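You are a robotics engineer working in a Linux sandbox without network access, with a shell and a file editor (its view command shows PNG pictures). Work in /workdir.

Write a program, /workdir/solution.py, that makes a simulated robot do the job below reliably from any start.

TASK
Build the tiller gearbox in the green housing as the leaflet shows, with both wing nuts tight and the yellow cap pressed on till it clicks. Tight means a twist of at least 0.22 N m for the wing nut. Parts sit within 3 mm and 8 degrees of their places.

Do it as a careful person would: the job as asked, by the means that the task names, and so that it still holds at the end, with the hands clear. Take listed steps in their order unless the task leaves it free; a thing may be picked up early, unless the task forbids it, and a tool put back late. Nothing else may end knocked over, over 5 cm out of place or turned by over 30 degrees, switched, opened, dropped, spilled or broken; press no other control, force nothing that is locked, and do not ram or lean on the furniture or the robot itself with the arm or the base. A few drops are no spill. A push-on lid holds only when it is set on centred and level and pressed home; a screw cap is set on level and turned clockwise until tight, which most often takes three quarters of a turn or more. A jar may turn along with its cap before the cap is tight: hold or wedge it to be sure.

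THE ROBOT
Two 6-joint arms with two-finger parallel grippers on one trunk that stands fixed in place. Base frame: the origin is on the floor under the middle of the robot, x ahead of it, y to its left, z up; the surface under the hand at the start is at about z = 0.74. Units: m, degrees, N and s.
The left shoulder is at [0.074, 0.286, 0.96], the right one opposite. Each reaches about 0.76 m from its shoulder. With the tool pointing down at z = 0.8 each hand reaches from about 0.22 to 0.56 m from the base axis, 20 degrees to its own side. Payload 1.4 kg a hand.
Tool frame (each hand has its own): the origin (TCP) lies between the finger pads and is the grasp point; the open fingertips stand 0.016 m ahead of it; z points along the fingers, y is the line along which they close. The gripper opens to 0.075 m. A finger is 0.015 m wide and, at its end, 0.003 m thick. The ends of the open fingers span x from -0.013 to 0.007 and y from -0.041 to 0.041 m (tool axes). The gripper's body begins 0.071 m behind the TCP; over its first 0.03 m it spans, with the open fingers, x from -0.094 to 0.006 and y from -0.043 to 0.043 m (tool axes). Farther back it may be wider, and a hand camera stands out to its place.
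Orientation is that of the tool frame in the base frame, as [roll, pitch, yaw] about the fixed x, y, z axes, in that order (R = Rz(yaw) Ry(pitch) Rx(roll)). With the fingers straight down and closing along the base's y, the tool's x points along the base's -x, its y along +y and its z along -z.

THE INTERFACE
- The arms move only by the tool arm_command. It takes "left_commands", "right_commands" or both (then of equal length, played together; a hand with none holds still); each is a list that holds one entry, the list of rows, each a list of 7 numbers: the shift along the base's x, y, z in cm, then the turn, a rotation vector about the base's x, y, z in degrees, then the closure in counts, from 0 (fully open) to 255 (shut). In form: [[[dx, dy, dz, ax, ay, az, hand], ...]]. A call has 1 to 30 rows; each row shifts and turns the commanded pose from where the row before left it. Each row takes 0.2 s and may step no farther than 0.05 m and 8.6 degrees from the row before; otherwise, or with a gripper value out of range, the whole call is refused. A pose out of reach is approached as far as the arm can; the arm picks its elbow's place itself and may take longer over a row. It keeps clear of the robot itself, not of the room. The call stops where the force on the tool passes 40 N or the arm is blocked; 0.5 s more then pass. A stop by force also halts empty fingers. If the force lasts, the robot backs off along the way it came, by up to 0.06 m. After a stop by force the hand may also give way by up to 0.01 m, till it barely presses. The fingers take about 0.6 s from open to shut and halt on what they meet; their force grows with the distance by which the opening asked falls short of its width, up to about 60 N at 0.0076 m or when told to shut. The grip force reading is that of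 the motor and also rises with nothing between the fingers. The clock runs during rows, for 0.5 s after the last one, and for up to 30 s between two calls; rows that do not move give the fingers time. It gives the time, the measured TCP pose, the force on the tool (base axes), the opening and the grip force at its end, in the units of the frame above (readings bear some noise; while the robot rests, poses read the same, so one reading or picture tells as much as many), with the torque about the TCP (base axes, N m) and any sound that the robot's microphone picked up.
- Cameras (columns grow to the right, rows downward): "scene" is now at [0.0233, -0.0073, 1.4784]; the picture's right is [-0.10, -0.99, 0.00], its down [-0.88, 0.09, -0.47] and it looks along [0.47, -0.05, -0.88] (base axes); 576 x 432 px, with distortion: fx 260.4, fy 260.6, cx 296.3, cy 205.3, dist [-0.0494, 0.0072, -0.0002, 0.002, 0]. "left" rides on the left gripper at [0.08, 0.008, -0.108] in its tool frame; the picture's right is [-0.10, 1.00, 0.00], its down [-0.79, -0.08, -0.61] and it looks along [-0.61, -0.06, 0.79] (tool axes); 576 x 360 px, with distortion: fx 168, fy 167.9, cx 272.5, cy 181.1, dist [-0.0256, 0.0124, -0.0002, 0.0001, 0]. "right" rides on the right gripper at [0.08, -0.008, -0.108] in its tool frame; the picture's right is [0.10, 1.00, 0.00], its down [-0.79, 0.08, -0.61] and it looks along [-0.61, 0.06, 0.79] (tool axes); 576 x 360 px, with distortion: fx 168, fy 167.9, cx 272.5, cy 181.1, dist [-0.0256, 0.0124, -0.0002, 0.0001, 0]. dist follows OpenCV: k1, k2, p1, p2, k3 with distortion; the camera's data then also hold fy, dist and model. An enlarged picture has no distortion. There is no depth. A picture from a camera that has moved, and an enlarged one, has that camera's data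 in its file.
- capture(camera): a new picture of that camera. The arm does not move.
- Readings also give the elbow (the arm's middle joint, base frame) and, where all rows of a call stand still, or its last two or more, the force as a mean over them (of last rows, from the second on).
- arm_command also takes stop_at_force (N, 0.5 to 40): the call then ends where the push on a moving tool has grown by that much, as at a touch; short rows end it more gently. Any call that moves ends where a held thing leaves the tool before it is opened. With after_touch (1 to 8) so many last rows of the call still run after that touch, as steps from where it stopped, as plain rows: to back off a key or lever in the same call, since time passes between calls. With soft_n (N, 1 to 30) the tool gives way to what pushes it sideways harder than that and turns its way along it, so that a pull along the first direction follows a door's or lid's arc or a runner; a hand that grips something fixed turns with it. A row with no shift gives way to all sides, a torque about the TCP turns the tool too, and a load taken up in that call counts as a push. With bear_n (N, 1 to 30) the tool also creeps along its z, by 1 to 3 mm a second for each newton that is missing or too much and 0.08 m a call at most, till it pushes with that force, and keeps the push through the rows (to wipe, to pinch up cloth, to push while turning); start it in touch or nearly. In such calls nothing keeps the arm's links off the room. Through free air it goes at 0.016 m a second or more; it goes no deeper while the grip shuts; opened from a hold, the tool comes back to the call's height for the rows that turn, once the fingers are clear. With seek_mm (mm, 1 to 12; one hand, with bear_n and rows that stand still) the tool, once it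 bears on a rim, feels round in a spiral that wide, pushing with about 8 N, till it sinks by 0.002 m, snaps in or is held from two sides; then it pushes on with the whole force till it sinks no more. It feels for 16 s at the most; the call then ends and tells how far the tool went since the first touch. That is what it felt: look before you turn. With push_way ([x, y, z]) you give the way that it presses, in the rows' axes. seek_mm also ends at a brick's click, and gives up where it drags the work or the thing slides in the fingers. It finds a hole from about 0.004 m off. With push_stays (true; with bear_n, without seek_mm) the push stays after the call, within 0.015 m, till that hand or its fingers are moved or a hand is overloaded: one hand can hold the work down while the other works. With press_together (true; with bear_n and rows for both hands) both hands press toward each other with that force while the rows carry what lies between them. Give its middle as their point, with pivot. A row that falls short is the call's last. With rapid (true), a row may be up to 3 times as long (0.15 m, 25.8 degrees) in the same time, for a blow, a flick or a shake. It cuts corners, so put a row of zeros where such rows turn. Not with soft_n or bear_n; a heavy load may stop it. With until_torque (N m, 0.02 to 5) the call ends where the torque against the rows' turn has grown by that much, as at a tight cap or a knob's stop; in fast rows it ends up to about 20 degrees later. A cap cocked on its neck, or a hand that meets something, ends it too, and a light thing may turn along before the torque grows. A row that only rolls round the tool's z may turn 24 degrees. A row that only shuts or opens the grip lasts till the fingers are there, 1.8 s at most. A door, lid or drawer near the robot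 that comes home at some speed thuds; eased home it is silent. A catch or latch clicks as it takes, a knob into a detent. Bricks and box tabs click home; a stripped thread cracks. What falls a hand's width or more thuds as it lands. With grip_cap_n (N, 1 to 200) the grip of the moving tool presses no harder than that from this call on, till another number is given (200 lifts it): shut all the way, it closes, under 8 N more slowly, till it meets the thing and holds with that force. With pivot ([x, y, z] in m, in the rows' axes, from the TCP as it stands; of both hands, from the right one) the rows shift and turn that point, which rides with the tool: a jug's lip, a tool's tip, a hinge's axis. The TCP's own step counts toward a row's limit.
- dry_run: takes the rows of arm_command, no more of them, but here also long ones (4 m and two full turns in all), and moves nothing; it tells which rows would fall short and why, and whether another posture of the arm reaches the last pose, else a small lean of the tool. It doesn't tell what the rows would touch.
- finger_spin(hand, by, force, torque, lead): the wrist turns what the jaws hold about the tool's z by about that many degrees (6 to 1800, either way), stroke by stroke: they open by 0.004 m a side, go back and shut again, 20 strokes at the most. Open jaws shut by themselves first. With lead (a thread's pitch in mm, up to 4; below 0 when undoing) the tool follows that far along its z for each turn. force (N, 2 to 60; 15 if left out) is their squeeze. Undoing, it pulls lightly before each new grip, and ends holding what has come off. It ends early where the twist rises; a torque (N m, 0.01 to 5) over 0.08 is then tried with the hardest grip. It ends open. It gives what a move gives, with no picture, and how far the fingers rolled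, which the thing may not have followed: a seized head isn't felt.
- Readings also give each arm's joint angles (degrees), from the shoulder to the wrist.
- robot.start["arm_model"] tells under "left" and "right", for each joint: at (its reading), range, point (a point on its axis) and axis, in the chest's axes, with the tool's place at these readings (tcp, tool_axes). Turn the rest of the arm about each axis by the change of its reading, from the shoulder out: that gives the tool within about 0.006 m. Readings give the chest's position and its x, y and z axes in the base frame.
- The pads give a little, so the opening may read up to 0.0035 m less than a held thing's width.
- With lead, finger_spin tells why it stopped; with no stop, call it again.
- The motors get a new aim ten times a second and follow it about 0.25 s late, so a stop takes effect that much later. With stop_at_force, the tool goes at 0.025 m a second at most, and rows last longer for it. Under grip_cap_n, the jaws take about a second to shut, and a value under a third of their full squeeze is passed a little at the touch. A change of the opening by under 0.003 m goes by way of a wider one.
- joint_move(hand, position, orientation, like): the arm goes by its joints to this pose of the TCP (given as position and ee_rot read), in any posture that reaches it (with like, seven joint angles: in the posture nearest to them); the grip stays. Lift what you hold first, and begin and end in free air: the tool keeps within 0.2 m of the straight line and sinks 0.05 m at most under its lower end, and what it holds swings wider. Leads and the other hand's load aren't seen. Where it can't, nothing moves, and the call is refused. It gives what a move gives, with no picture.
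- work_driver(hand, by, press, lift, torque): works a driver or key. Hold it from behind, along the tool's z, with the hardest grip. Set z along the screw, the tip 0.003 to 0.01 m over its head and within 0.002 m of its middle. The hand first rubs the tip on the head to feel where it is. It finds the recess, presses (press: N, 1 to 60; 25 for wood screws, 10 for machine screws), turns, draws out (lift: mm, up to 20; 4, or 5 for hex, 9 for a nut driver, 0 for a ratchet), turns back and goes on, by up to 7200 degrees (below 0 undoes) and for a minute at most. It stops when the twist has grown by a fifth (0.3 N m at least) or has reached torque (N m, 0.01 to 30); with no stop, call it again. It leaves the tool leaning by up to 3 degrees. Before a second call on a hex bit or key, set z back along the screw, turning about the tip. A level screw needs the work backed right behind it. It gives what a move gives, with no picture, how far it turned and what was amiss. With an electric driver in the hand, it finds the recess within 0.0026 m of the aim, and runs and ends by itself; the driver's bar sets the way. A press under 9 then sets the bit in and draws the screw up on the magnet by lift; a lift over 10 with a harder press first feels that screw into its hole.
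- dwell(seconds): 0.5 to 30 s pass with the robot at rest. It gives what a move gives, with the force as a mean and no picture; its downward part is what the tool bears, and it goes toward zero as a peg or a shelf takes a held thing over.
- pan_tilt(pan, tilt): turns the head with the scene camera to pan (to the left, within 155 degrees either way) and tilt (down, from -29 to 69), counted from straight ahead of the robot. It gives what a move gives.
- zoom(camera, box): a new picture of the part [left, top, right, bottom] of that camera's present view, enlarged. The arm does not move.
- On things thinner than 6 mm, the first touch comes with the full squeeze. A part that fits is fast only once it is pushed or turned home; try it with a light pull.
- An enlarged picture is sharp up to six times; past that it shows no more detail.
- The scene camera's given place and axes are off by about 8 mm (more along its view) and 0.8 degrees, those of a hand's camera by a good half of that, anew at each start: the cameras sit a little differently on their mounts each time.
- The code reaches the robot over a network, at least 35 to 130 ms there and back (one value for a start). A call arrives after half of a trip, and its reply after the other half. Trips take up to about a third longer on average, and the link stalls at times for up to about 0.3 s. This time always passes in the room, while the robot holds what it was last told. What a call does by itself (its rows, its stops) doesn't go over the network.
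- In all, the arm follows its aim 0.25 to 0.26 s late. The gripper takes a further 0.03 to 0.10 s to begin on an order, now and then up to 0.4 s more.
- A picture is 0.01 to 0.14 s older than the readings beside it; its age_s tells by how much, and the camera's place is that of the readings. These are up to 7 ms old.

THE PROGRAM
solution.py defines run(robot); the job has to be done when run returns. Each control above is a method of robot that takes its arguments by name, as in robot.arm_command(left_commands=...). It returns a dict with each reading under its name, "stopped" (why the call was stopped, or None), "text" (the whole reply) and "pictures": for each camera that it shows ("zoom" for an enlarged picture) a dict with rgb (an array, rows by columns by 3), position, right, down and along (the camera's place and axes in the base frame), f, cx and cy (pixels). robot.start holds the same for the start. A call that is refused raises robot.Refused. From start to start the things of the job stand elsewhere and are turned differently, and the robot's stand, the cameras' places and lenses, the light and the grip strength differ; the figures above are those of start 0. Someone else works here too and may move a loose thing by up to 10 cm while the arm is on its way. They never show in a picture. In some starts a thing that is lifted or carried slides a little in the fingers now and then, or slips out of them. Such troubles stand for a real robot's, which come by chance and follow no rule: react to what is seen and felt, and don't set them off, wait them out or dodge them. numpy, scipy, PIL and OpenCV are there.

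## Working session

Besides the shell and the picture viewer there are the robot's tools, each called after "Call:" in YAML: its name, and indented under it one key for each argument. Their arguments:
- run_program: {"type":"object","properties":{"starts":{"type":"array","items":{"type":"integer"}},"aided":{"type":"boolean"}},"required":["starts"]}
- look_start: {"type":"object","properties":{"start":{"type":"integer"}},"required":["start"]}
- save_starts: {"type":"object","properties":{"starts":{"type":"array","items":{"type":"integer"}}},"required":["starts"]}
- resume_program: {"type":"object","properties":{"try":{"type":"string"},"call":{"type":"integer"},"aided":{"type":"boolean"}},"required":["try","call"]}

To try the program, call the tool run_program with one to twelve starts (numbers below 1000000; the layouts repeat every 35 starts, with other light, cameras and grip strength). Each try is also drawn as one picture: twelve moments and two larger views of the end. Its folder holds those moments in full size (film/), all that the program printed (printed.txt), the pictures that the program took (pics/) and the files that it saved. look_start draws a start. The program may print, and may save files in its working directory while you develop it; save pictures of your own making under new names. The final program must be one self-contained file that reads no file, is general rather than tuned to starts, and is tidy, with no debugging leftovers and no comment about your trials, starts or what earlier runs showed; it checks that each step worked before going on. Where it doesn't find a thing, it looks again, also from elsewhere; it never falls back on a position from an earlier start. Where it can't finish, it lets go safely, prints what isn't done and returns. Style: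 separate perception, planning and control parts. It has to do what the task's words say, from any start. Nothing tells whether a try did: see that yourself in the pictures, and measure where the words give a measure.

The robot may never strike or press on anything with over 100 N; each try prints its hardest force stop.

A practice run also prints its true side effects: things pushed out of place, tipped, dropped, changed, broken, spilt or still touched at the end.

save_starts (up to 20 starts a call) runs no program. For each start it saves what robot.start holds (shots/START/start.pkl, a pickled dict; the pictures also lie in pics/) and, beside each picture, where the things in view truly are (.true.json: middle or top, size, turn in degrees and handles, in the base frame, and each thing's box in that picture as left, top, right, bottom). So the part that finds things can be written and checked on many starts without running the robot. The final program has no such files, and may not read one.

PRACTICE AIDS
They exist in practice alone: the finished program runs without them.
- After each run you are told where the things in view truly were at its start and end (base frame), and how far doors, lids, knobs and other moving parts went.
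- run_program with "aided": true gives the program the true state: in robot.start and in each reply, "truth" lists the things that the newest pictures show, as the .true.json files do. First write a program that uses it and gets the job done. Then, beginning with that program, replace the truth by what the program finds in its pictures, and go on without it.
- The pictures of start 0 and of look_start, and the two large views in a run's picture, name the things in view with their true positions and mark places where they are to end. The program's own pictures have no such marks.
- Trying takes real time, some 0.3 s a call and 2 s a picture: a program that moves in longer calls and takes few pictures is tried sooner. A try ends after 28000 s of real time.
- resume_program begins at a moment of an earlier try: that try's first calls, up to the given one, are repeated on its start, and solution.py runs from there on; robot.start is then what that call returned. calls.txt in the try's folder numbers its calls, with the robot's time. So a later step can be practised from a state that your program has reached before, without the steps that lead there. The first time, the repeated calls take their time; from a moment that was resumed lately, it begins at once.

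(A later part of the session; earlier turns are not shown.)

```bash
cd /workdir && cat src/i_handling.py src/j_job.py
```

```text
# ======================================================================================
# Control: handling one part
# ======================================================================================

# Where to try a part that is held up: mm aside, the direction from the camera's line of sight, degrees of turn.
TAPS = [(0, 0, 0), (0, 0, 0), (1.3, 0, 0), (1.3, 180, 0), (1.2, 90, 0.6), (1.2, 270, -0.6), (2.3, 0, 0), (2.3, 180, 0),
        (1.2, 90, -0.6), (1.2, 270, 0.6), (2.2, 50, 0), (2.2, 230, 0), (2.2, 130, 0), (2.2, 310, 0)]


class Hand:
    """An arm at work on the bench, steered by its camera."""

    def __init__(self, arm, head, bench, planner):
        self.arm, self.head, self.bench, self.planner = arm, head, bench, planner
        self.part = self.held = self.hold = self.source = None
        self.aligned = False

    # ---------------------------------------------------------------- looking

    def fix(self, around=None):
        """Look at the housing and take from it where the tool truly is."""
        arm, housing = self.arm, self.bench.housing
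        wide = not self.aligned or self.part and self.part.kind is COVER
        view = arm.look(housing.middle if around is None else around, 0.2 if wide else 0.125)
        view.blockers += [(part.shape, part.T) for part in self.bench.loose if part is not self.part]
        view.blockers += [(self.part.shape, arm.T @ self.held)] if self.part else []
        shape, sigma = self.bench.assembly(), freedom(20, 8)
        fit = refine([view], shape, housing.T, sigma, (8, 5, 3, 2)) if self.aligned else Fit(housing.T)
        if fit.score < 0.55:
            guesses = [raised(turned_about(housing.T, housing.middle, turn(UP, a)), z)
                       for a in (-5, -2.5, 0, 2.5, 5) for z in (-0.02, 0, 0.02)]
            rough = locate(view, shape, guesses, 0.06, sigma, keep=5)
            fit = max(fit, refine([view], shape, rough.T, sigma, (10, 6, 4, 3, 2)), key=lambda f: f.score)
        LOG("fix", "%.2f" % fit.score, fit.count, (difference(fit.T, housing.T) * [1e3, 1e3, 1e3, 57, 57, 57]).round(1), (np.sqrt(np.diag(fit.doubt)) * [1e3, 1e3, 1e3, 57, 57, 57]).round(2))
        if fit.score < 0.4:
            raise Trouble("the hand's camera does not find the housing")
        arm.reconcile(housing.T, fit.T, shape.middle, fit.doubt)
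        self.aligned = True
        view.pose, view.blockers = arm.T @ arm.mount, [(Gripper(arm.opening), arm.T)]
        return view

    def find(self, part, within, sigma):
        """Search the hand camera's picture for a part near its known pose."""
        view = self.arm.look(part.middle, max(part.shape.reach + within, 0.03) * 1.5)
        fit = follow_part(self.bench.furnish(view, [part]), part.kind, part.T, within, sigma)
        fit.T = part.kind.alike(fit.T, part.T)
        LOG("find", part.kind.name, "%.2f" % fit.score, fit.count, (difference(fit.T, part.T) * [1e3, 1e3, 1e3, 57, 57, 57]).round(1))
        return fit

    def sight(self, part, within):
        """Look at a loose part and bring its pose and the arm's into agreement."""
        lean = 1.5 if min(part.tilt, 180 - part.tilt) < 6 else 8
        fit = self.find(part, within, freedom(8, (lean, lean, 10)))
        if fit.score < 0.4:
            raise Lost("the " + part.kind.name + " is not where it was seen")
        doubt = np.diag(freedom((3, 3, 2), (2 * lean, 2 * lean, 30)) ** 2)
        if np.linalg.norm(fit.T[:2, 3] - part.T[:2, 3]) > 0.014 or angle_between(fit.T[:3, 2], part.T[:3, 2]) > 9:
            doubt *= 100
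        part.T = self.arm.reconcile(part.T, fit.T, part.shape.middle, doubt) @ fit.T

    def witness(self):
        """Let the scene camera tell where a large held part is, since that hides the housing from the hand."""
        arm, housing, shape, T = self.arm, self.bench.housing, self.part.shape, self.arm.T @ self.held
        view = self.head.look(housing.middle + 0.03 * UP, 0.14)
        view.blockers = [(Gripper(arm.opening), arm.T), (shape, T)]
        base = refine([view], self.bench.assembly(), housing.T, freedom(0.5, 0.02), (3, 2))
        view.pose = housing.T @ inv(base.T) @ view.pose
        fit = refine([view], shape, T, freedom(3, 1.5), (10, 6, 4, 3, 2), but=T)
        LOG("witness %.2f %.2f" % (base.score, fit.score), fit.count, (difference(base.T, housing.T)[:3] / MM).round(1), (difference(fit.T, T) * [1e3, 1e3, 1e3, 57, 57, 57]).round(1), (np.sqrt(np.diag(fit.doubt)) * [1e3, 1e3, 1e3, 57, 57, 57]).round(2))
        if fit.score > 0.3:
            arm.reconcile(fit.T, T, shape.middle, fit.doubt + np.diag(freedom(0.2, 0.1) ** 2))

    def inspect(self):
        """Measure how the part sits in the fingers; it may have slid, swung or turned between the pads."""
        arm, part, sigma = self.arm, self.part, freedom((3, 1, 3), (2, 6, 6))
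        if arm.opening < self.hold.width - 5 * MM:
            raise Lost("the " + part.kind.name + " has slipped out of the fingers")
        view = arm.look(apply(arm.T @ self.held, part.shape.middle), part.shape.reach * 1.5 + 0.006)
        view.pose, view.blockers = arm.mount, [(Gripper(self.hold.width), np.eye(4))]
        fit = follow_part(view, part.kind, self.held, 0.006, sigma)
        if fit.score < 0.47:
            step = min(np.degrees(5 * MM / part.shape.reach), 10)
            guesses = [turned_about(self.held, self.hold.pad, turn([0, 1, 0], k * step)) for k in range(-5, 6)]
            guesses += [self.held @ spun(spin) for spin in range(-45, 46, 10) if part.kind is NUT]
            wider = find_part(view, part.kind, guesses, 0.012, sigma, normal=None)
            fit = wider if wider.score > fit.score + 0.03 else fit
        fit.T = part.kind.alike(fit.T, self.held)
        LOG("held", part.kind.name, "%.2f" % fit.score, fit.count, (difference(fit.T, self.held) * [1e3, 1e3, 1e3, 57, 57, 57]).round(1))
        if fit.score > 0.35:
            self.held = fit.T

    # ---------------------------------------------------------------- moving

    def travel(self, goal, opening=None):
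        """Go to a pose by a clear way, with the fingers at an opening if they are empty."""
        arm = self.arm
        path = self.planner.route(arm, goal, max(opening or 0, arm.opening), self.part, self.part and self.held)
        arm.closure = arm.closure if opening is None else closure_for(opening)
        arm.move(path + [goal])

    def align(self):
        """Learn the arm's errors from looks at the housing in several postures."""
        middle, base = self.bench.housing.middle, self.arm.kinematics.base
        for yaw, pitch in ((45, 0), (0, 25), (-45, 10)):
            R = tool_rotation(heading(middle - base) + yaw * np.sign(base[1]), pitch)
            goal = pose(middle + 0.17 * UP + R[:, 0] * [0.03, 0.03, 0] - R[:, 2] * [0.13, 0.13, 0], R)
            self.travel(self.arm.true_pose(self.planner.lifted(self.arm, goal, 0)))
            self.fix()

    def park(self):
        if np.linalg.norm(self.arm.miss(self.arm.home, np.zeros(3))) > 0.04:
            self.travel(self.arm.home)

    def pick(self, transfer):
        """Take a part and lift it clear of what it stood on; returns False if it lies too unlike the plan for that."""
        arm, part, hold, grip = self.arm, transfer.part, transfer.hold, transfer.grip
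        opening = self.planner.opening(part, part.T @ grip, hold)
        self.travel(backed(part.T @ grip, BACK_OFF), opening)
        planned = part.T
        self.sight(part, 0.02)
        shift, angle = gap(part.T, planned)
        if shift > 0.014 or angle > 9:
            return False
        if np.linalg.norm(arm.miss(backed(part.T @ grip, BACK_OFF), hold.pad)) > 7 * MM:
            arm.move([backed(part.T @ grip, BACK_OFF - 0.008)], 0.3)
            self.sight(part, 0.005)
        arm.settle([backed(part.T @ grip, d) for d in (0.022, 0)], hold.pad, 1.3 * MM)
        held = inv(arm.T) @ part.T
        if np.linalg.norm(arm.miss(part.T @ grip, hold.pad)) < 5 * MM:
            arm.follow([0])
        LOG("gripped %.1f of %.1f" % (arm.opening / MM, hold.width / MM))
        if not -4 * MM < arm.opening - hold.width < 2 * MM:
            self.back_off(opening)
            raise Lost("the fingers missed the " + part.kind.name)
        self.part, self.hold, self.source = part, hold, part.T
        self.held = shifted(held, [0, -apply(held, hold.at)[1], 0])
        up = raised(arm.T, LIFT)
        for _ in range(2):
            arm.move([up], 0.2)
            arm.learn(up, 0.6)
            if arm.miss(up, hold.pad)[2] < 6 * MM:
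                break
        self.inspect()
        return True

    def back_off(self, opening):
        """Stop pressing, open the fingers and draw them back."""
        arm, here = self.arm, self.arm.T
        arm.sag = np.zeros(6)
        eased = arm.rows_through([here], 0.3)
        arm.follow(eased + [opening] + arm.rows_through([backed(here, BACK_OFF)] * 2, 0.25, eased[-1]))

    def release(self):
        self.part.T, self.part = self.arm.T @ self.held, None
        self.back_off(self.hold.width + 7 * MM)

    def put_down(self, goal):
        """Lower the held part till it is borne, and let go of it."""
        arm, part = self.arm, self.part
        self.travel(raised(goal, LIFT) @ inv(self.held))
        arm.settle([raised(goal, 8 * MM) @ inv(self.held)], self.held[:3, 3], 2 * MM)
        arm.lower(goal @ inv(self.held), self.held[:3, 3], -8 * MM)
        self.release()
        part.T = goal if goal is self.source else come_to_rest(part.kind, part.T)

    def withdraw(self):
        """Get clear of whatever the hand was at, with the part if that is still in the fingers."""
        arm = self.arm
        if self.part:
            arm.send([0])
            if arm.opening < self.hold.width - 5 * MM:
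                self.bench.forget(self.part)
                self.part = None
        if self.part:
            arm.sag = np.zeros(6)
            arm.move([arm.true_pose(self.planner.lifted(arm, arm.T, min(arm.T[2, 3] + 0.05, TABLE_Z + 0.16)))], 0.25)
        elif hand_room(arm.T, arm.opening, self.bench.things) < 0.011:
            self.back_off(min(arm.opening + 7 * MM, 0.06))

    def scan(self, goal, point):
        """Look at a place from close by; returns doubtful finds."""
        self.travel(goal, 0.075)
        return self.bench.detect([self.arm.look(point, 0.16)])

    def meshed(self, seat, goal):
        """The goal with the held gear turned so that its teeth fall between those of the gear before it."""
        if seat.kind not in MESHES:
            return goal
        kind, there, here = MESHES[seat.kind]
        before, line = next(part for part in self.bench.parts if part.kind is kind), self.bench.housing.T
        wanted = 180 + 180 / here + spin_between(before.T, line) * there / here
        return goal @ spun(wrap(wanted + spin_between(goal, line), 360 / here))

    def bring(self, transfer):
        """Bring the held part over its seat; returns the goal, turned as the part and the hand need it."""
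        seat, goal = transfer.seat, transfer.goal
        if not seat.spins:
            goal = self.meshed(seat, goal @ spun(spin_between(goal, goal @ transfer.grip @ self.held)))
        self.travel(raised(goal, seat.travel + 0.011) @ inv(self.held))
        self.measure()
        return self.meshed(seat, goal)

    def measure(self):
        """Find anew where the held part is against the housing."""
        self.inspect()
        self.fix()
        if self.part.kind is COVER:
            self.witness()

    def aside(self, reach, angle):
        """A level shift by some mm, at an angle to the camera's line of sight to the held part."""
        sight = self.arm.T[:3, :3] @ (self.held[:3, 3] - self.arm.mount[:3, 3])
        return turn(UP, heading(sight) + angle) @ [reach * MM, 0, 0]

    def feel_in(self, seat, goal, until):
        """Lower the held part to `until` above its goal. Where it is held up, lift it and try a little aside."""
        arm, level, taps = self.arm, seat.travel, 0
        ends = np.array([(-STUD_X, 0, 0), (STUD_X, 0, 0)] if seat.spins else [(0, 0, 0)]) * MM
        for _ in range(16):
            reach, angle, spin = TAPS[taps % len(TAPS)]
            if seat.kind in MESHES and level < 0.013:
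                reach, spin = 0, wrap(taps * 0.382, 1) * seat.kind.period
            elif not seat.spins:
                spin = 0
            target = shifted(goal, self.aside(reach, angle)) @ spun(spin)
            if level > seat.travel - 3 * MM:
                arm.settle([raised(target, seat.travel + 3.5 * MM) @ inv(self.held)], apply(self.held, ends), 0.9 * MM)
            else:
                arm.place([raised(target, level + (6 if seat.spins else 3.5) * MM) @ inv(self.held)])
            if taps < 2 or seat.spins:
                self.measure()
            left = arm.lower(target @ inv(self.held), self.held[:3, 3], min(until, 0.8 * MM))
            if left < until:
                return
            level, taps = left, 1 if left < level - 4 * MM and taps else taps + 1
            LOG("held up at %.1f" % (left / MM))
        raise Trouble("the " + seat.name + " does not go in")

    def check(self, part, seat, goal):
        """See whether a part that was let go sits on its seat; if it does not seem to, look from elsewhere."""
        middle, found = apply(goal, part.shape.middle), Fit(part.T, 0.4)
        for look in range(3):
            if look:
                self.travel(self.planner.vantage(self.arm, middle))
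            view = self.bench.furnish(self.fix(middle), [part])
            fit = max((fit_part([view], part.kind, raised(goal, z * MM), freedom((0.7, 0.7, 4), (2, 2, 6)), spans=(6, 4, 3, 2))
                       for z in (0, 4, 8)), key=lambda f: f.score)
            off = difference(fit.T, goal)
            LOG("check %.2f" % fit.score, fit.count, (off * [1e3, 1e3, 1e3, 57, 57, 57]).round(1))
            if fit.score > 0.4 and np.linalg.norm(off[:2]) < 2.5 * MM and off[2] < 2 * MM and angle_between(fit.T[:3, 2], UP) < 6:
                part.T, part.seat = small_wheel(view, fit.T) if part.kind is DOUBLE else fit.T, seat
                return
            found = max(found, fit, key=lambda f: f.score)
        part.T = found.T
        raise Trouble("the " + seat.name + " is not on its seat")

    def press_home(self):
        """Press the held part down ever harder until it clicks."""
        arm, aim = self.arm, self.arm.aim
        for depth in np.arange(8, 57, 8) * MM:
            clicked = "snap" in arm.heard
            arm.follow([raised(aim, -depth)])
            LOG("press", depth / MM, arm.force)
            if clicked:
                return
        raise Trouble("the " + self.part.kind.name + " does not click")

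    def insert(self, transfer):
        """Set the held part on its seat, fasten it if it needs that, and let go of it."""
        part, seat, goal = self.part, transfer.seat, self.bring(transfer)
        if seat.kind is NUT:
            goal = NutTurner(self, goal, transfer.stroke).screw_on(seat)
        else:
            self.arm.heard = ""
            self.feel_in(seat, goal, seat.drop)
            if seat.kind is CAP:
                self.press_home()
            self.release()
        self.check(part, seat, goal)


class NutTurner:
    """Turns a wing nut down its stud, stroke by stroke. Angles run clockwise from where the hand sets the nut on."""

    REST, LEAD, TORQUE = 7.5 * MM, 1.25 * MM, 0.4

    def __init__(self, hand, goal, stroke):
        self.hand, self.arm, self.nut, self.goal = hand, hand.arm, hand.part, goal
        self.stroke, self.long_end = stroke, 187 if stroke == LONG_STROKE else 97
        self.angle = self.turned = 0.0
        self.snug = False

    @property
    def place(self):
        """The nut's pose on the stud if it had sunk as far as it has, but not turned."""
        return raised(self.goal, max(self.REST - self.LEAD * self.turned / 360, 0))

    @property
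    def hub_angle(self):
        """The hand's angle at which the fingers stand along the wings; a quarter turn from it they face their tips."""
        return (heading(inv(self.hand.held)[:3, 1]) - 90 + self.turned) % 180

    def tool(self, angle, rise=0.0):
        return raised(self.place, rise) @ spun(-angle) @ inv(self.hand.held)

    def swing(self, end, rise, first=(), most=20, **options):
        """After some first steps, swing the hand about the stud by `most` degrees a row; tells whether a twist stopped it."""
        arm = self.arm
        q = arm.solve(np.array([self.tool(angle) for angle in np.linspace(self.angle, end, 13)]))
        travel = np.degrees(np.abs(np.diff(np.nan_to_num(q), axis=0)).sum(0)) / [5, 5, 5, 7, 7, 20]
        angles = np.linspace(self.angle, end, 2 + int(max(*travel, abs(end - self.angle) / most)))
        stopped = arm.send([*first, *(arm.aim_for(self.tool(a, rise)) for a in angles[1:])], rapid=True, **options)["stopped"]
        self.angle = angles.mean() + spin_between(arm.T @ self.hand.held, self.goal @ spun(-angles.mean()))
        LOG("swing to %.0f: %.0f" % (end, self.angle), "turned %.0f" % self.turned, "w %.1f" % (arm.opening / MM), (arm.miss(self.tool(self.angle), self.hand.held[:3, 3]) / MM).round(1), arm.force, arm.torque)
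        if stopped and "torque" not in stopped:
            raise Trouble("the arm was stopped: " + stopped)
        return bool(stopped)

    def twist(self, end, opening, most=20, press=2.5 * MM):
        """Grip the nut and turn it; tells whether the torque stopped the hand, which goes by the first row that turns."""
        start = self.angle
        tight = self.swing(end, -press, [opening], most, until_torque=self.TORQUE)
        self.turned += self.angle - start
        return tight

    def look(self):
        """Correct the count of turns by how the wings stand; returns by how much the nut lagged, None if it is not seen."""
        expected, sigma = self.place @ spun(-self.turned), freedom((3, 3, 1.5), (2, 2, 10))
        view = self.hand.bench.furnish(self.arm.look(apply(expected, NUT.shape.middle), 0.035), [self.nut])
        fit = follow_part(view, NUT, expected, 0.005, sigma)
        if fit.score < 0.47:
            guesses = [expected @ spun(spin) for spin in np.arange(0, 180, 9)]
            fit = max(fit, find_part(view, NUT, guesses, 0.006, sigma, keep=5, normal=None), key=lambda f: f.score)
        lag = wrap(spin_between(expected, fit.T) - 60, 180) + 60
        LOG("   nut %.2f" % fit.score, ((fit.T[:3, 3] - self.goal[:3, 3]) / MM).round(1), "lag %.0f" % lag)
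        if fit.score < 0.33:
            return None
        self.turned -= lag
        self.nut.T = self.place @ spun(-self.turned)
        return lag

    def regrip(self):
        """Let go, and swing the open fingers back to the hub or the wings' tips; returns by how much the nut had lagged."""
        lagged, askew = 0.0, 0
        for _ in range(6):
            self.swing(self.hub_angle % 90 + askew, MM, [self.arm.aim_for(self.tool(self.angle, MM)), NUT_OPENING])
            lag = self.look()
            lagged += lag or 0
            if lag is not None and abs(lag) < 9 and not askew:
                return lagged
            askew = 0 if lag is not None else askew + 10
        raise Lost("the wing nut is not on its stud")

    def start_thread(self, seat):
        """Set the held nut on the stud and give it a first stroke; a light pull tells whether it has caught."""
        arm, hand = self.arm, self.hand
        for reach, angle, _ in TAPS[:8]:
            target = shifted(self.goal, hand.aside(reach, angle))
            arm.settle([raised(target, seat.travel + 3.5 * MM) @ inv(hand.held)], hand.held[:3, 3], 0.9 * MM)
            hand.measure()
            arm.lower(target @ inv(hand.held), hand.held[:3, 3], 2 * MM)
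            self.angle = self.turned = 0.0
            cocked = self.twist(self.long_end, 0, 12, 5 * MM)
            low = arm.T[2, 3]
            arm.place([self.tool(self.angle, 0.012)])
            LOG("pull: rose %.1f" % ((arm.T[2, 3] - low) / MM), arm.force)
            if arm.T[2, 3] - low < 6 * MM and not cocked:
                return
            self.swing(0, 0.012)
        raise Trouble("the " + seat.name + " does not catch on its thread")

    def run_down(self):
        """Turn the nut on till it is snug, and then till it withstands a slow stroke with the full squeeze."""
        self.regrip()
        for _ in range(50):
            if not self.snug:
                by_hub = abs(wrap(self.angle - self.hub_angle, 180)) < 45
                self.snug = self.twist(self.long_end, 0) if by_hub else self.twist(97, 0.033)
                self.snug |= self.regrip() > 25
            elif self.twist(min(self.angle + 70, self.stroke), 0, 4) or self.regrip() > 20:
                return
            else:
                self.snug = False
        raise Trouble("the wing nut does not go tight")

    def screw_on(self, seat):
        """Returns the nut's pose when it is tight. After a mishap the hand backs off, looks and comes again."""
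        hand = self.hand
        self.start_thread(seat)
        hand.part = None
        for tries_left in (2, 1, 0):
            try:
                self.run_down()
                hand.back_off(NUT_OPENING)
                return self.goal @ spun(-self.turned)
            except Trouble as trouble:
                LOG("nut trouble", trouble)
                if not tries_left:
                    raise
            hand.back_off(NUT_OPENING)
            hand.fix()
            self.arm.settle([self.tool(self.angle, rise) for rise in (0.025, MM)], hand.held[:3, 3], 1.5 * MM)


# ======================================================================================
# The job
# ======================================================================================

class Job:
    """Fills the seats in the leaflet's order, and starts afresh from a look round when a step goes wrong."""

    def __init__(self, robot):
        arms = [Arm(robot, side) for side in ("left", "right")]
        for arm in arms:
            arm.swing_home()
            arm.calibrate()
        head = Head(robot)
        self.survey = Survey(head)
        self.bench = self.survey.bench
        self.planner = Planner(self.bench, arms)
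        self.hands = {arm: Hand(arm, head, self.bench, self.planner) for arm in arms}

    def hand_of(self, arm):
        """A hand that is ready for work, with the other one out of its way."""
        for other in self.hands.values():
            if other.arm is not arm:
                other.park()
        if not self.hands[arm].aligned:
            self.hands[arm].align()
        return self.hands[arm]

    def take_stock(self, thorough):
        """Find all loose parts, from close by where the scene camera does not show them."""
        bench = self.bench
        for hand in self.hands.values():
            hand.park()
        doubtful, spots = self.survey.look_round()
        LOG("stock", *["%s %.2f %s t%.0f;" % (p.kind.name, p.score, p.middle, p.tilt) for p in bench.loose])
        for point in bench.hiding_places([part.middle for part in doubtful] + spots, thorough):
            if not any(bench.missing(kind) for kind in SMALL_KINDS):
                break
            lookout = self.planner.lookout(point)
            if lookout:
                doubtful += self.hand_of(lookout[0]).scan(lookout[1], point)
                LOG("scanned", point, [kind.name for kind in SMALL_KINDS if bench.missing(kind)])
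        for part in sorted(doubtful, key=lambda part: -part.weight):
            bench.add(part, 0.65)

    def step(self, seat):
        """Move one part toward filling a seat."""
        plan = self.planner.next_move(seat)
        LOG("PLAN", seat.name, plan.arm.side, "cost %.1f" % plan.cost, plan.part.kind.name, plan.part.middle, "lean %.0f" % angle_between((plan.part.T @ plan.grip)[:3, 2], -UP), "" if plan.seat else plan.goal[:3, 3])
        hand = self.hand_of(plan.arm)
        try:
            if hand.pick(plan):
                hand.insert(plan) if plan.seat else hand.put_down(plan.goal)
        except Lost:
            self.bench.forget(plan.part)
            raise

    def free_hands(self):
        """Get both hands clear and empty."""
        for hand in self.hands.values():
            for _ in range(3):
                try:
                    hand.withdraw()
                    if hand.part:
                        hand.put_down(self.planner.resting_place(hand.arm, hand.part, hand.held, hand.source))
                    hand.park()
                    break
                except Trouble as trouble:
                    print(f"While getting clear: {trouble}.")

    def fill(self, seat):
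        """Work at a seat till its part is in place, or till too much has gone wrong; tells whether it is filled."""
        troubles, stale = 0, False
        for _ in range(20):
            self.planner.whim = 2.0 * min(troubles, 3)
            try:
                if stale or not any(part.kind is seat.kind for part in self.bench.loose):
                    self.take_stock(thorough=troubles > 1)
                stale = False
                self.step(seat)
            except Trouble as trouble:
                print(f"At the {seat.name}: {trouble}.")
                LOG("TROUBLE", seat.name, trouble)
                troubles, stale = troubles + 1, True
                self.free_hands()
            if self.bench.filled(seat) or troubles > 7:
                break
        return self.bench.filled(seat)


def run(robot):
    left = list(SEATS)
    try:
        job = Job(robot)
        while left and job.fill(left[0]):
            left.pop(0)
        job.free_hands()
    except Trouble as trouble:
        print("Giving up:", trouble)
    print("Not done: " + ", ".join(seat.name for seat in left) if left else "The gearbox is built.")
```

```bash
cd /workdir && cat dev/stub_full.py dev/harness.py dev/t4.py dev/t5.py dev/brief.py dev/build.py; ls runs | tr '\n' ' '
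```

```text
import sys
sys.path.insert(0,'/workdir/dev')
import harness as h
def run(robot):
    robot=h.begin(robot)
    h.guarded(lambda: h.g['run'](robot))
"""Development harness: module from src, logging, overlays, checkpoints."""
import sys,types,pickle,os,time,io,traceback,numpy as np,cv2
sys.path.insert(0,'/workdir/dev')
import vis
from devlog import Logged
gen=types.ModuleType('gen'); sys.modules['gen']=gen; g=gen.__dict__
vis.use(g)
np.set_printoptions(precision=3,suppress=True,linewidth=200)
R=[None]; T0=time.time(); out=[None]
def LOG(*a):
    if out[0] is None: print(*a); return
    print(f'{R[0].n:4d} {time.time()-T0:4.0f}s',*a,file=out[0],flush=True)
g['LOG']=LOG
pending={}
_refine=g['refine']
def refine(views,shape,T,*a,**k):
    f=_refine(views,shape,T,*a,**k)
    v=views[0]
    if out[0] is not None and v.size[0]>=570 and len(views)==1:
        key=(id(v),id(shape))
        if key not in pending or pending[key][2].score<=f.score: pending[key]=(v,shape,f,v.pose.copy(),list(v.blockers),k.get('but'))
    return f
g['refine']=refine
def flush():
    byview={}
    for v,shape,f,P,B,but in pending.values(): byview.setdefault(id(v),[]).append((v,shape,f,P,B))
    for items in byview.values():
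        v=items[0][0]
        if not hasattr(v,'tag') or v.tag[1]=='scene': continue
        keep=v.pose,v.blockers; v.pose,v.blockers=items[0][3],items[0][4]
        items=sorted(items,key=lambda i:-i[2].score)[:2]
        im=vis.overlay(v,[(s,f.T) for _,s,f,_,_ in items]); v.pose,v.blockers=keep
        cv2.putText(im,f'{v.tag[0]} '+' '.join(f'{f.score:.2f}' for _,_,f,_,_ in items),(3,14),0,0.5,(255,255,0),1,cv2.LINE_AA)
        vis.save(f'dbg/{v.tag[0]:04d}.jpg',im)
    pending.clear()
_look=g['Arm'].look
def look(self,*a,**k):
    flush(); v=_look(self,*a,**k); v.tag=(R[0].n,self.side); return v
g['Arm'].look=look
_hlook=g['Head'].look
def hlook(self,*a,**k):
    flush(); v=_hlook(self,*a,**k); v.tag=(R[0].n,'head'); return v
g['Head'].look=hlook
def named():
    d={}
    for n,o in g.items():
        if isinstance(o,(g['Shape'],g['Kind'])): d[n]=o
        if isinstance(o,g['Kind']): d[n+'.shape']=o.shape
    for k,s in enumerate(g['SEATS']): d[f'seat{k}']=s
    for kind,hs in g['HOLDS'].items():
        for k,h in enumerate(hs): d[f'hold{kind.name}{k}']=h
    return d
def checkpoint(state,label=''):
    ids={id(o):n for n,o in named().items()}; ids[id(R[0])]='robot'
    class P(pickle.Pickler):
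        def persistent_id(s,o): return ids.get(id(o))
    with open(f'ck_{R[0].n}.pkl','wb') as f: P(f).dump(state)
    LOG('CHECKPOINT',R[0].n,label)
def restore(fn):
    d=named(); d['robot']=R[0]
    class U(pickle.Unpickler):
        def persistent_load(s,i): return d[i]
    with open(fn,'rb') as f: return U(f).load()
def begin(robot,first=0):
    open('src.txt','w').write(vis.source()); R[0]=Logged(robot); R[0].n=first; out[0]=open('out.txt','w'); os.makedirs('dbg',exist_ok=True); return R[0]
def guarded(fn):
    try: fn()
    except Exception:
        LOG(traceback.format_exc()); print(traceback.format_exc()[-600:])
    flush()
"""t4.py KEY... : survey on recorded pictures. KEY = run prefix such as 026_start12 ; 'a','b' = halves of all"""
from vis import *
import time,pickle,os,glob
use(globals()); LOG=lambda *a:None
NAMES={'flanged bush':'bush','dowel pin':'dowel','red housing gasket':'gasket','gear cover':'cover','yellow blanking cap':'cap'}
ALL=[f'007_start{k}' for k in range(12)]+[f'026_start{k}' for k in (12,13,14,15,16,17,18,19,39,46)]+['025_start2']
class FakeHead(Head):
    def __init__(s,run):
        L=load(run); Z=[e for e in L if e[1]=='zoom' and e[2]['camera']=='scene']; Z=Z[-16:] if '007' in run else Z[:22]
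        s.pics=[pic(run,e) for e in Z]; s.pose=stated_pose(s.pics[-1]); s.truth={}
        for e in (L if '025' not in run else load('/workdir/runs/007_start2')):
            for t in e[3].get('truth',[]): s.truth[t['name'],tuple(np.round(t['centre'],2))]=t
        s.truth=list(s.truth.values())
        wood=wood_tint(pic(run,next(e for e in L[::-1] if e[1]=='capture' and e[2]['camera']=='scene')) if any(e[1]=='capture' for e in L) else s.pics[0])
        for q in s.pics: q['wood']=wood
    def look(s,point,half_width):
        p=apply(inv(s.pose),point); f=288*p[2]/half_width
        cost=[np.linalg.norm((p[:2]/p[2]*q['f']+[q['cx'],q['cy']])/[576,432]-0.5)+abs(np.log(q['f']/f))*0.7 for q in s.pics]
        return View(s.pics[int(np.argmin(cost))],s.pose)
def survey(key):
    head=FakeHead('/workdir/runs/'+key); return Survey(head),head
def report(b,truth):
    big=[(p.middle-t['centre']) for p in b.parts for t in truth if NAMES.get(t['name'],t['name'])==p.kind.name and p.kind in (COVER,PINION,OUTPUT,DOUBLE,GASKET)]
    offset=np.median(big,axis=0)*[1,1,0]
    out=[]; left=list(b.parts); bad=[]
    for t in truth:
        n=NAMES.get(t['name'],t['name'])
        if 'leaf' in n or 'tin' in n or 'carton' in n: continue
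        at=np.array(t['centre'])+offset
        c=[p for p in left if p.kind.name==n and np.linalg.norm(p.middle-at)<0.015]
        if not c: out.append(f'MISSED {n} {t["centre"]} {t.get("tilt")}'); bad.append(at); continue
        p=c[0]; left.remove(p); dz=(p.middle-at)[2]; tt=t.get("tilt") or 0
        o=(f'(tilt {p.tilt:.0f}/{tt})' if abs(p.tilt-tt)>8 or tt>8 else '')+(f'(yaw)' if n=='cover' and abs(wrap(heading(p.T[:3,0])-t['yaw']))>5 else '')+(f'(dz {dz*1e3:.0f})' if abs(dz)>0.004 else '')
        if o or p.score<p.kind.sure: out.append(f'{n[:3]}{p.score*100:.0f}'+o); bad+=[at] if abs(p.tilt-tt)>8 else []
    return ' '.join(out+[f'FALSE {p.kind.name} {p.middle.round(3)} {p.score:.2f} tilt {p.tilt:.0f}' for p in left]),bad+[p.middle for p in left]
if __name__=='__main__':
  keys=ALL[::2] if sys.argv[1]=='a' else ALL[1::2] if sys.argv[1]=='b' else sys.argv[1:]
  for key in keys:
    t0=time.time(); s,head=survey(key); t1=time.time(); doubtful,spots=s.look_round(); b=s.bench
    text,bad=report(b,head.truth)
    print(key,f'{t1-t0:.0f}s {time.time()-t1:.0f}s spots {len(spots)}',text,flush=True)
    for k,p in enumerate(bad):
        v=b.furnish(head.look(p,0.16)); im=overlay(v,[(t.shape,t.T) for t in b.parts],2); c=(v.project(p)*2).astype(int)
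        for _,u in seeds(v,b.things): cv2.circle(im,tuple((u*2).astype(int).tolist()),5,(255,0,0),1)
        im=cv2.copyMakeBorder(im,140,140,140,140,cv2.BORDER_CONSTANT)[max(c[1],0):c[1]+280,max(c[0],0):c[0]+280]
        if im.size: cv2.putText(im:=im.copy(),key,(3,14),0,0.5,(255,255,0),1); save(f'/workdir/view/d{key}_{k}.png',im)
"""t5.py KEY NAME x y : why a part is missed"""
from t4 import *
import t4
def bench_of(key):
    s,head=survey(key); return s,head
ims=[]
for key,name,x,y in [a.split(',') for a in sys.argv[1:]]:
    s,head=survey(key); b=s.bench; kind=next(k for k in SMALL_KINDS if k.name.startswith(name))
    at=np.array([float(x),float(y),0.755]); tiles=[b.furnish(head.look(p,0.16)).for_parts(b.things) for p in s.TILES]
    t0=time.time()
    for v,px in b.open_seeds(tiles):
        if np.linalg.norm(v.on_level(px,0.755)-at)<kind.shape.reach+0.025:
            for tilt in (0,*kind.tilts):
                t=time.time(); p=b.try_seed(b.furnish(v),kind,px,tilt)
                if p:
                    f=refine([v],kind.shape,p.T,freedom(0.1,0.1),(2,)); print(key,name,px.round(),tilt,'score %.2f raw %.2f n %d'%(p.score,f.score,f.count),p.middle,'tilt %.0f'%p.tilt,'%.1fs'%(time.time()-t))
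                    if p.score>0.36:
                        im=overlay(v,[(kind.shape,p.T)],3,(280,280)); cv2.putText(im:=im.copy(),f'{key[4:]} {tilt} {p.score:.2f}',(3,14),0,0.5,(255,255,0),1); ims.append(im)
                else: pass
os.system('rm -f view/*'); grid(ims[:15],5,'/workdir/view/a.png')
"""brief.py RUN [first last] : compact log"""
import sys,re,glob
run=sorted(glob.glob(f'/workdir/runs/{sys.argv[1]}*'))[0]; a,b=(map(int,sys.argv[2:4]) if len(sys.argv)>3 else (0,10**9))
last=None; o=''
for l in open(run+'/out.txt'):
    m=re.match(r'\s*(\d+)\s+(\d+)s (.*)',l)
    if not m: o+='\n'+l.rstrip()[:150]; continue
    n=int(m[1]); t=re.sub(r'\s+',' ',m[3]).replace('[ ','[').replace(' ]',']').replace('-0. ','0 ').replace('-0.]','0]').replace('. ',' ')
    if not a<=n<=b or t.startswith('CHECK'): continue
    if t.startswith('lower'):
        w=t.split(); t=f'v{w[2]}/{w[4]}'+re.search(r'\[.*?\]',t)[0]; o+=' '+t; continue
    if t.startswith('settle'): o+=' ~'+t[7:]; continue
    o+=f'\n{n} '+(f'{m[2]}s ' if t.startswith('PLAN') else '')+t
print(o)
"""Build the self-contained solution from src: build.py [OUT]"""
import sys,re,ast; sys.path.insert(0,'/workdir/dev')
import vis
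lines=[l for l in vis.source().splitlines(True) if 'LOG(' not in l]
text=''.join(lines)
text=re.sub(r'except Trouble as trouble:\n(\s+)if not tries_left',r'except Trouble:\n\1if not tries_left',text)
ast.parse(text); assert 'LOG' not in text
open(sys.argv[1] if len(sys.argv)>1 else '/workdir/solution.py','w').write(text); print(len(lines),'lines')
002_start0 003_start11 003_start15 003_start18 003_start2 003_start4 003_start5 004_start0 005_start0 006_start0 006_start13 006_start7 007_start0 007_start1 007_start10 007_start11 007_start2 007_start3 007_start4 007_start5 007_start6 007_start7 007_start8 007_start9 008_start0 009_start0 010_start0 011_start0 012_start0 013_start0 014_start0 015_start3 016_start3 017_start3 018_start3 019_start3 020_start1 020_start5 021_start1 022_start1 023_start1 024_start3 025_start2 026_start12 026_start13 026_start14 026_start15 026_start16 026_start17 026_start18 026_start19 026_start39 026_start46 
```

```bash
cd /workdir && rm -f view/* && (OMP_NUM_THREADS=1 OPENBLAS_NUM_THREADS=1 python3 dev/t4.py a > /tmp/t4a.txt 2>&1 &) ; cd /workdir && (OMP_NUM_THREADS=1 OPENBLAS_NUM_THREADS=1 python3 dev/t4.py b > /tmp/t4b.txt 2>&1 &) ; sleep 1; python3 dev/brief.py 025 0 330 | cut -c1-400 | head -120
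```

```text
13 housing [0.422 -0.032 0.74] -90.3 leaflet 0.80 [0.02 0.314 0.136] 3
30 stock gasket 0.77 [0.304 0.269 0.758] t1; cover 0.71 [0.619 0.334 0.762] t0; wing nut 0.57 [0.297 -0.037 0.75] t1; wing nut 0.60 [0.296 0.032 0.75] t1; bush 0.67 [0.433 -0.228 0.76] t1; double gear 0.66 [0.391 -0.451 0.773] t0; dowel 0.75 [0.659 -0.347 0.752] t2; input pinion 0.56 [0.46 -0.285 0.79] t1; bush 0.65 [0.523 -0.277 0.76] t0; cap 0.72 [0.582 -0.191 0.746] t0; bush 0.68 [0.31 -0.142 0
32 fix 0.81 1096 [-3.6 37.6 3.2 5 -0.4 -1.2] [0.23 0.26 0.54 0.34 0.38 0.18]
34 fix 0.82 930 [2.4 0.9 2.9 -0.4 -0.4 0.] [0.33 0.25 0.5 0.21 0.23 0.18]
36 fix 0.79 835 [1.4 -2.2 -0.4 -0.1 -0.1 -0.4] [0.13 0.37 0.6 0.28 0.31 0.14]
38 scanned [0.524 -0.13 0.746] ['output gear']
41 fix 0.81 1023 [-5 15.9 -1.7 1 1.1 -1.1] [0.29 0.27 0.6 0.38 0.41 0.21]
43 fix 0.82 880 [2.1 0 0.6 0 0 0.1] [0.29 0.28 0.51 0.22 0.24 0.17]
45 fix 0.77 833 [1.5 3.1 -0.6 0.4 -0.1 0] [0.12 0.34 0.6 0.28 0.33 0.14]
47 scanned [0.493 0.038 0.75] ['output gear']
50 scanned [0.662 0.146 0.75] ['output gear']
52 scanned [0.2 0.25 0.74] ['output gear']
54 scanned [0.2 0.05 0.74] ['output gear']
57 scanned [0.2 -0.15 0.74] ['output gear']
59 scanned [0.2 -0.35 0.74] ['output gear']
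61 scanned [0.2 -0.55 0.74] ['output gear']
61 594s PLAN input bush right cost 0.7 bush [0.523 -0.277 0.76] lean 0 
63 find bush 0.65 310 [-2.3 -0.9 3 -0.4 0.4 0] ~[-0.3 -0.5 -0.2]
65 gripped 24.5 of 25.6
68 held bush 0.61 271 [0 -0.3 0.2 0.8 0.4 0]
70 held bush 0.69 271 [0.4 -0.1 -0.7 0 -0.2 0]
71 fix 0.80 740 [0.4 3.4 0.5 0.7 -0.3 0.2] [0.14 0.17 0.32 0.21 0.27 0.14] ~[-0.6 0.4 -3.1] ~[0.6 1.5 0.] ~[-1 0.1 -1.5] ~[-0.8 -0.7 -1.]
76 held bush 0.70 271 [0.1 0 0 0.1 0.3 0.]
77 fix 0.78 740 [0.9 -1.8 0.8 0.1 -0.1 -0.2] [0.14 0.17 0.29 0.2 0.25 0.14] v12.1/10.4[0.1 -0.9] v4.6/3.4[0.8 -2.5] v0.6/-3.6[0.1 -1.6]
82 fix 0.79 705 [0.3 1.1 0.6 0.2 -0.1 0.1] [0.15 0.17 0.31 0.22 0.27 0.16]
82 check 0.70 292 [0.8 0.4 -0.5 -0.2 0.1 0]
82 674s PLAN middle bush right cost 0.7 bush [0.433 -0.228 0.76] lean 1 
84 find bush 0.68 309 [-4 -1.4 0.7 -0.2 1.2 0]
86 find bush 0.64 311 [1 0 0.1 0 0 0] ~[-0.6 -0.8 0.1]
88 gripped 24.5 of 25.6
90 held bush 0.70 271 [-0.5 -0.1 -0.4 0.2 0 0]
92 held bush 0.68 273 [0.4 0 -0.8 -0.1 -0.2 0]
93 fix 0.79 797 [0.4 2.1 0.6 0.3 -0.2 0.1] [0.13 0.17 0.26 0.21 0.28 0.13] ~[-1.5 0.1 -1.4] ~[-0.3 -0.2 -0.2]
96 held bush 0.73 271 [0 0 0.2 0 0.3 0.]
97 fix 0.79 768 [0.5 -1.2 0.2 0 0 -0.1] [0.13 0.17 0.24 0.2 0.27 0.13] v11.4/9.8[-1.6 0.2] v3.7/2.8[0.5 0.1] v0.3/-4.2[-0.5 -0.9]
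102 fix 0.79 765 [0 0.3 0.6 0.1 0 0.] [0.12 0.17 0.24 0.21 0.27 0.13]
102 check 0.71 293 [0.9 0.3 0.5 0 -0.4 0]
102 934s PLAN output bush left cost 12.5 bush [0.31 -0.142 0.751] lean 45 [0.39 0.409 0.756]
105 find bush 0.61 241 [-2.6 -4.9 2.8 -0.2 0.1 0.]
107 find bush 0.54 240 [0 2.9 0.5 1.2 0.2 0] ~[-0.4 -1.7 0.3] ~[0.6 0.3 -1.]
110 gripped 16.8 of 17.7
113 held bush 0.52 184 [-2 0.1 1.1 0.2 -0.1 -0.2] ~[-3.2 0.8 -1.4] ~[-3.9 1.5 -1.4] ~[-0.6 -1.1 -0.6] v2.9/1.6[-0.7 -0.3] v2.1/-5.4[-1.4 -2.2]
120 1021s PLAN output bush left cost 4.8 bush [0.386 0.421 0.752] lean 31 
123 find bush 0.63 288 [4 -6.7 -4.2 1.5 0.7 0.4]
125 find bush 0.59 283 [1.1 -1.5 0.4 0 0.1 -0.1] ~[0.6 -0.1 -2.]
127 gripped 24.4 of 25.6
129 held bush 0.63 236 [-2.1 -0.1 -0.5 0.4 0.2 -0.4]
132 held bush 0.66 238 [1 0.2 -1.3 -0.1 0.1 0.1]
133 fix 0.73 631 [2 -0.3 1.3 0 -0.3 0.4] [0.23 0.17 0.18 0.17 0.18 0.25] ~[1.9 -0.6 0.2] ~[0.4 -0.4 -0.2]
136 held bush 0.68 237 [0 0 -0.1 0 0 0.]
137 fix 0.68 598 [-0.6 0.2 -0.3 0 0.1 0.] [0.24 0.19 0.16 0.16 0.17 0.27] v14.4/9.8[-1.9 0.6]
138 held up at 14.4 ~[-0.6 -0.4 -1.2]
140 held bush 0.68 237 [0 0 0 0 0 0.]
141 fix 0.69 600 [0.6 -0.1 0.2 0 0 0.1] [0.24 0.19 0.16 0.16 0.17 0.27] v14.1/9.4[-2.2 2.2]
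142 held up at 14.1 ~[0.1 1 0.4] ~[1.1 -1 0.4] ~[0.3 1.7 -1.] ~[0.1 -0.2 -0.3] v14.0/10.0[-1.2 0.9]
147 held up at 14.0 ~[-0.6 -0.7 0.4] ~[-0.4 0.3 -1.] v14.4/10.7[-1.4 1.8] v13.9/3.7[-4.5 5.]
151 held up at 13.9 ~[-0.5 -0.2 0.4] v14.1/9.3[-1.7 2.8]
153 held up at 14.1 ~[0.7 -0.3 0.6] v14.2/9.1[-2.2 2.6]
155 held up at 14.2 ~[-0.4 0.6 -0.5] v14.3/10.2[-1.9 1.6]
157 held up at 14.3 ~[-0.6 0.5 -0.2] v13.3/9.9[-0.2 1.] v12.5/2.9[-0.6 2.3]
160 held up at 12.5 ~[0.3 -0.9 0.5] ~[0.8 1.2 0.1] ~[-1 0 0.8] ~[-0.7 0.7 -1.5] v14.3/11.2[-0.8 0.3] v14.3/4.2[-5.2 4.4]
166 held up at 14.3 ~[-0.2 -0.1 0] v13.8/9.7[0 0.3]
168 held up at 13.8 ~[-0.2 -0.1 0.2] v14.4/9.5[-1.8 1.7]
170 held up at 14.4 ~[0 0.7 -0.9] v13.5/10.6[-0.2 0.9] v13.0/3.6[-0.6 1.1]
173 held up at 13.0 ~[-0.9 0.3 -1.] ~[0.7 -0.2 1.2] v13.7/8.5[-2 2.5]
176 held up at 13.7 ~[0.5 1 -0.3] ~[0.1 -0.7 0.9] v14.2/8.8[-2 1.7]
179 held up at 14.2 ~[-0.4 -0.2 -0.3] v14.1/10.0[-1 1.2]
181 held up at 14.1 ~[0.7 0.3 0.5] v14.3/9.2[-2 1.3]
183 held up at 14.3
183 TROUBLE output bush the output bush does not go in ~[-1 0.6 -1.9] v4.7/2.9[-0.1 -0.7] v0.3/-4.1[-0.5 0.9]
209 stock gasket 0.76 [0.304 0.269 0.758] t1; cover 0.71 [0.619 0.334 0.762] t0; wing nut 0.57 [0.297 -0.037 0.75] t1; wing nut 0.60 [0.296 0.032 0.75] t1; bush 0.68 [0.247 0 0.751] t1; double gear 0.66 [0.391 -0.451 0.773] t0; dowel 0.75 [0.659 -0.347 0.752] t2; input pinion 0.55 [0.46 -0.285 0.79] t1; cap 0.73 [0.582 -0.191 0.746] t0; dowel 0.57 [0.524 -0.13 0.746] t95; output gear 0.45 [0.147 0
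209 1360s PLAN output bush right cost 2.0 bush [0.247 0 0.751] lean 10 
211 find bush 0.67 297 [-2.8 -1.3 1.6 -0.3 -0.4 0.] ~[-0.6 -1.3 -0.2] ~[-0.8 0.9 1.3] ~[0.1 1.3 1.5] ~[-0.3 0 -1.4]
216 gripped 24.6 of 25.6
218 held bush 0.59 272 [-0.9 -0.1 -0.6 0.1 0 0.]
220 held bush 0.64 273 [0.5 -0.1 -1 -0.1 -0.1 0]
221 fix 0.82 581 [1.9 -2.6 0.8 -0.6 -0.4 0] [0.14 0.24 0.36 0.29 0.32 0.15] ~[-0.9 -1.3 -3.2] ~[0.2 -0.8 -0.4]
224 held bush 0.67 273 [0.1 0 -0.2 0.1 0 0.]
225 fix 0.82 483 [-2 1.2 0.2 -0.1 0.2 0.2] [0.15 0.2 0.35 0.29 0.35 0.16] v12.1/10.4[-1.1 -1.] v5.0/3.4[-1 -0.2] v0.9/-3.6[-1.4 0.2]
230 fix 0.81 600 [-0.1 -0.4 0.4 -0.2 -0.1 0.] [0.14 0.16 0.34 0.23 0.28 0.13]
230 check 0.72 297 [-0.8 0.4 -0.9 -0.3 -0.6 0]
230 1426s PLAN input pinion right cost 0.7 input pinion [0.46 -0.285 0.79] lean 1 
232 find input pinion 0.64 234 [-0.2 -1.4 -1.1 -0.3 0 0.2] ~[-1.1 -0.1 0.5]
234 gripped 10.9 of 11.9
236 held input pinion 0.55 165 [-0.9 0.7 0.4 -0.6 0 -0.5]
238 held input pinion 0.67 164 [0 -0.3 0.2 0.5 0.2 0]
239 fix 0.77 587 [1.6 3.5 0.7 0.5 -0.4 0.1] [0.14 0.25 0.46 0.26 0.29 0.15] ~[-0.9 2 -0.4] ~[1.3 1 2.5] ~[-0.5 -0.2 -1.]
243 held input pinion 0.69 164 [0 0.1 0.1 -0.2 0.1 -0.1]
244 fix 0.77 589 [0.2 -1 -0.4 0 0 -0.1] [0.15 0.25 0.44 0.25 0.27 0.15] v20.6/18.0[-1.9 -1.3] v13.4/11.0[-1.2 -1.2] v4.9/4.0[-0.4 -2.] v-0.9/-3.0[-0.8 -0.9]
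250 fix 0.77 732 [0.7 0.7 0.4 0.1 -0.1 0] [0.15 0.21 0.44 0.25 0.3 0.15]
250 check 0.63 230 [-0.3 1.9 0.2 1.3 0.6 29.8]
250 1478s PLAN double gear right cost 0.7 double gear [0.391 -0.451 0.773] lean 0 
252 find double gear 0.67 424 [-4.9 -1.2 0.6 -0.1 1.2 0.1] ~[-1.5 -0.7 0.6] ~[-1.8 -0.2 -0.5] ~[0.6 -0.4 0.5]
256 gripped 11.5 of 11.9
259 held double gear 0.57 328 [-2.5 -0.2 -0.4 0.3 -0.4 -0.5]
261 held double gear 0.71 325 [0.2 0.1 -0.1 -0.1 0.3 -0.2]
262 fix 0.79 573 [1.9 2.9 0.7 0.4 -0.5 0.] [0.15 0.22 0.4 0.32 0.32 0.18] ~[0.2 8.2 2.] ~[-1.6 0.6 -0.8] ~[-0.3 1.1 -0.6] ~[0.2 1.5 1.]
267 held double gear 0.67 326 [0 0 0.1 0 0 0]
268 fix 0.79 552 [-0.1 -1.4 0.1 0 0 -0.1] [0.15 0.22 0.38 0.31 0.35 0.17] v16.3/15.5[-0.6 0.4] v9.3/8.5[-1.1 0.1] v2.1/1.5[-0.1 0.1] v-0.3/-5.5[-1.6 -1.2]
274 fix 0.80 652 [-0.1 0.4 -0.5 0.1 0 0.1] [0.15 0.2 0.39 0.29 0.33 0.16]
274 check 0.71 351 [1.8 0 0.3 -0.6 -0.3 0]
274 small wheel [0.47, 0.47, 0.47, 0.47, 0.21, 0.47] 244
274 TROUBLE output gear no hand can take the output gear to its place
292 stock gasket 0.76 [0.304 0.269 0.758] t1; cover 0.71 [0.619 0.334 0.762] t0; wing nut 0.57 [0.297 -0.037 0.75] t1; wing nut 0.60 [0.296 0.032 0.75] t1; dowel 0.74 [0.659 -0.347 0.752] t2; cap 0.73 [0.582 -0.191 0.746] t0; dowel 0.57 [0.524 -0.13 0.746] t95; output gear 0.45 [0.147 0.072 0.774] t79;
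292 TROUBLE output gear no hand can take the output gear to its place
309 stock gasket 0.76 [0.304 0.269 0.758] t1; cover 0.71 [0.619 0.334 0.762] t0; wing nut 0.57 [0.297 -0.037 0.75] t1; wing nut 0.60 [0.296 0.032 0.75] t1; dowel 0.75 [0.659 -0.347 0.752] t2; cap 0.73 [0.582 -0.191 0.746] t0; dowel 0.57 [0.524 -0.13 0.746] t95; output gear 0.45 [0.147 0.072 0.774] t79;
309 TROUBLE output gear no hand can take the output gear to its place
326 stock gasket 0.76 [0.304 0.269 0.758] t1; cover 0.71 [0.619 0.334 0.762] t0; wing nut 0.57 [0.297 -0.037 0.75] t1; wing nut 0.60 [0.296 0.032 0.75] t1; dowel 0.75 [0.659 -0.347 0.752] t2; cap 0.72 [0.582 -0.191 0.746] t0; dowel 0.57 [0.524 -0.13 0.746] t95; output gear 0.45 [0.147 0.072 0.774] t79;
326 TROUBLE output gear no hand can take the output gear to its place
```

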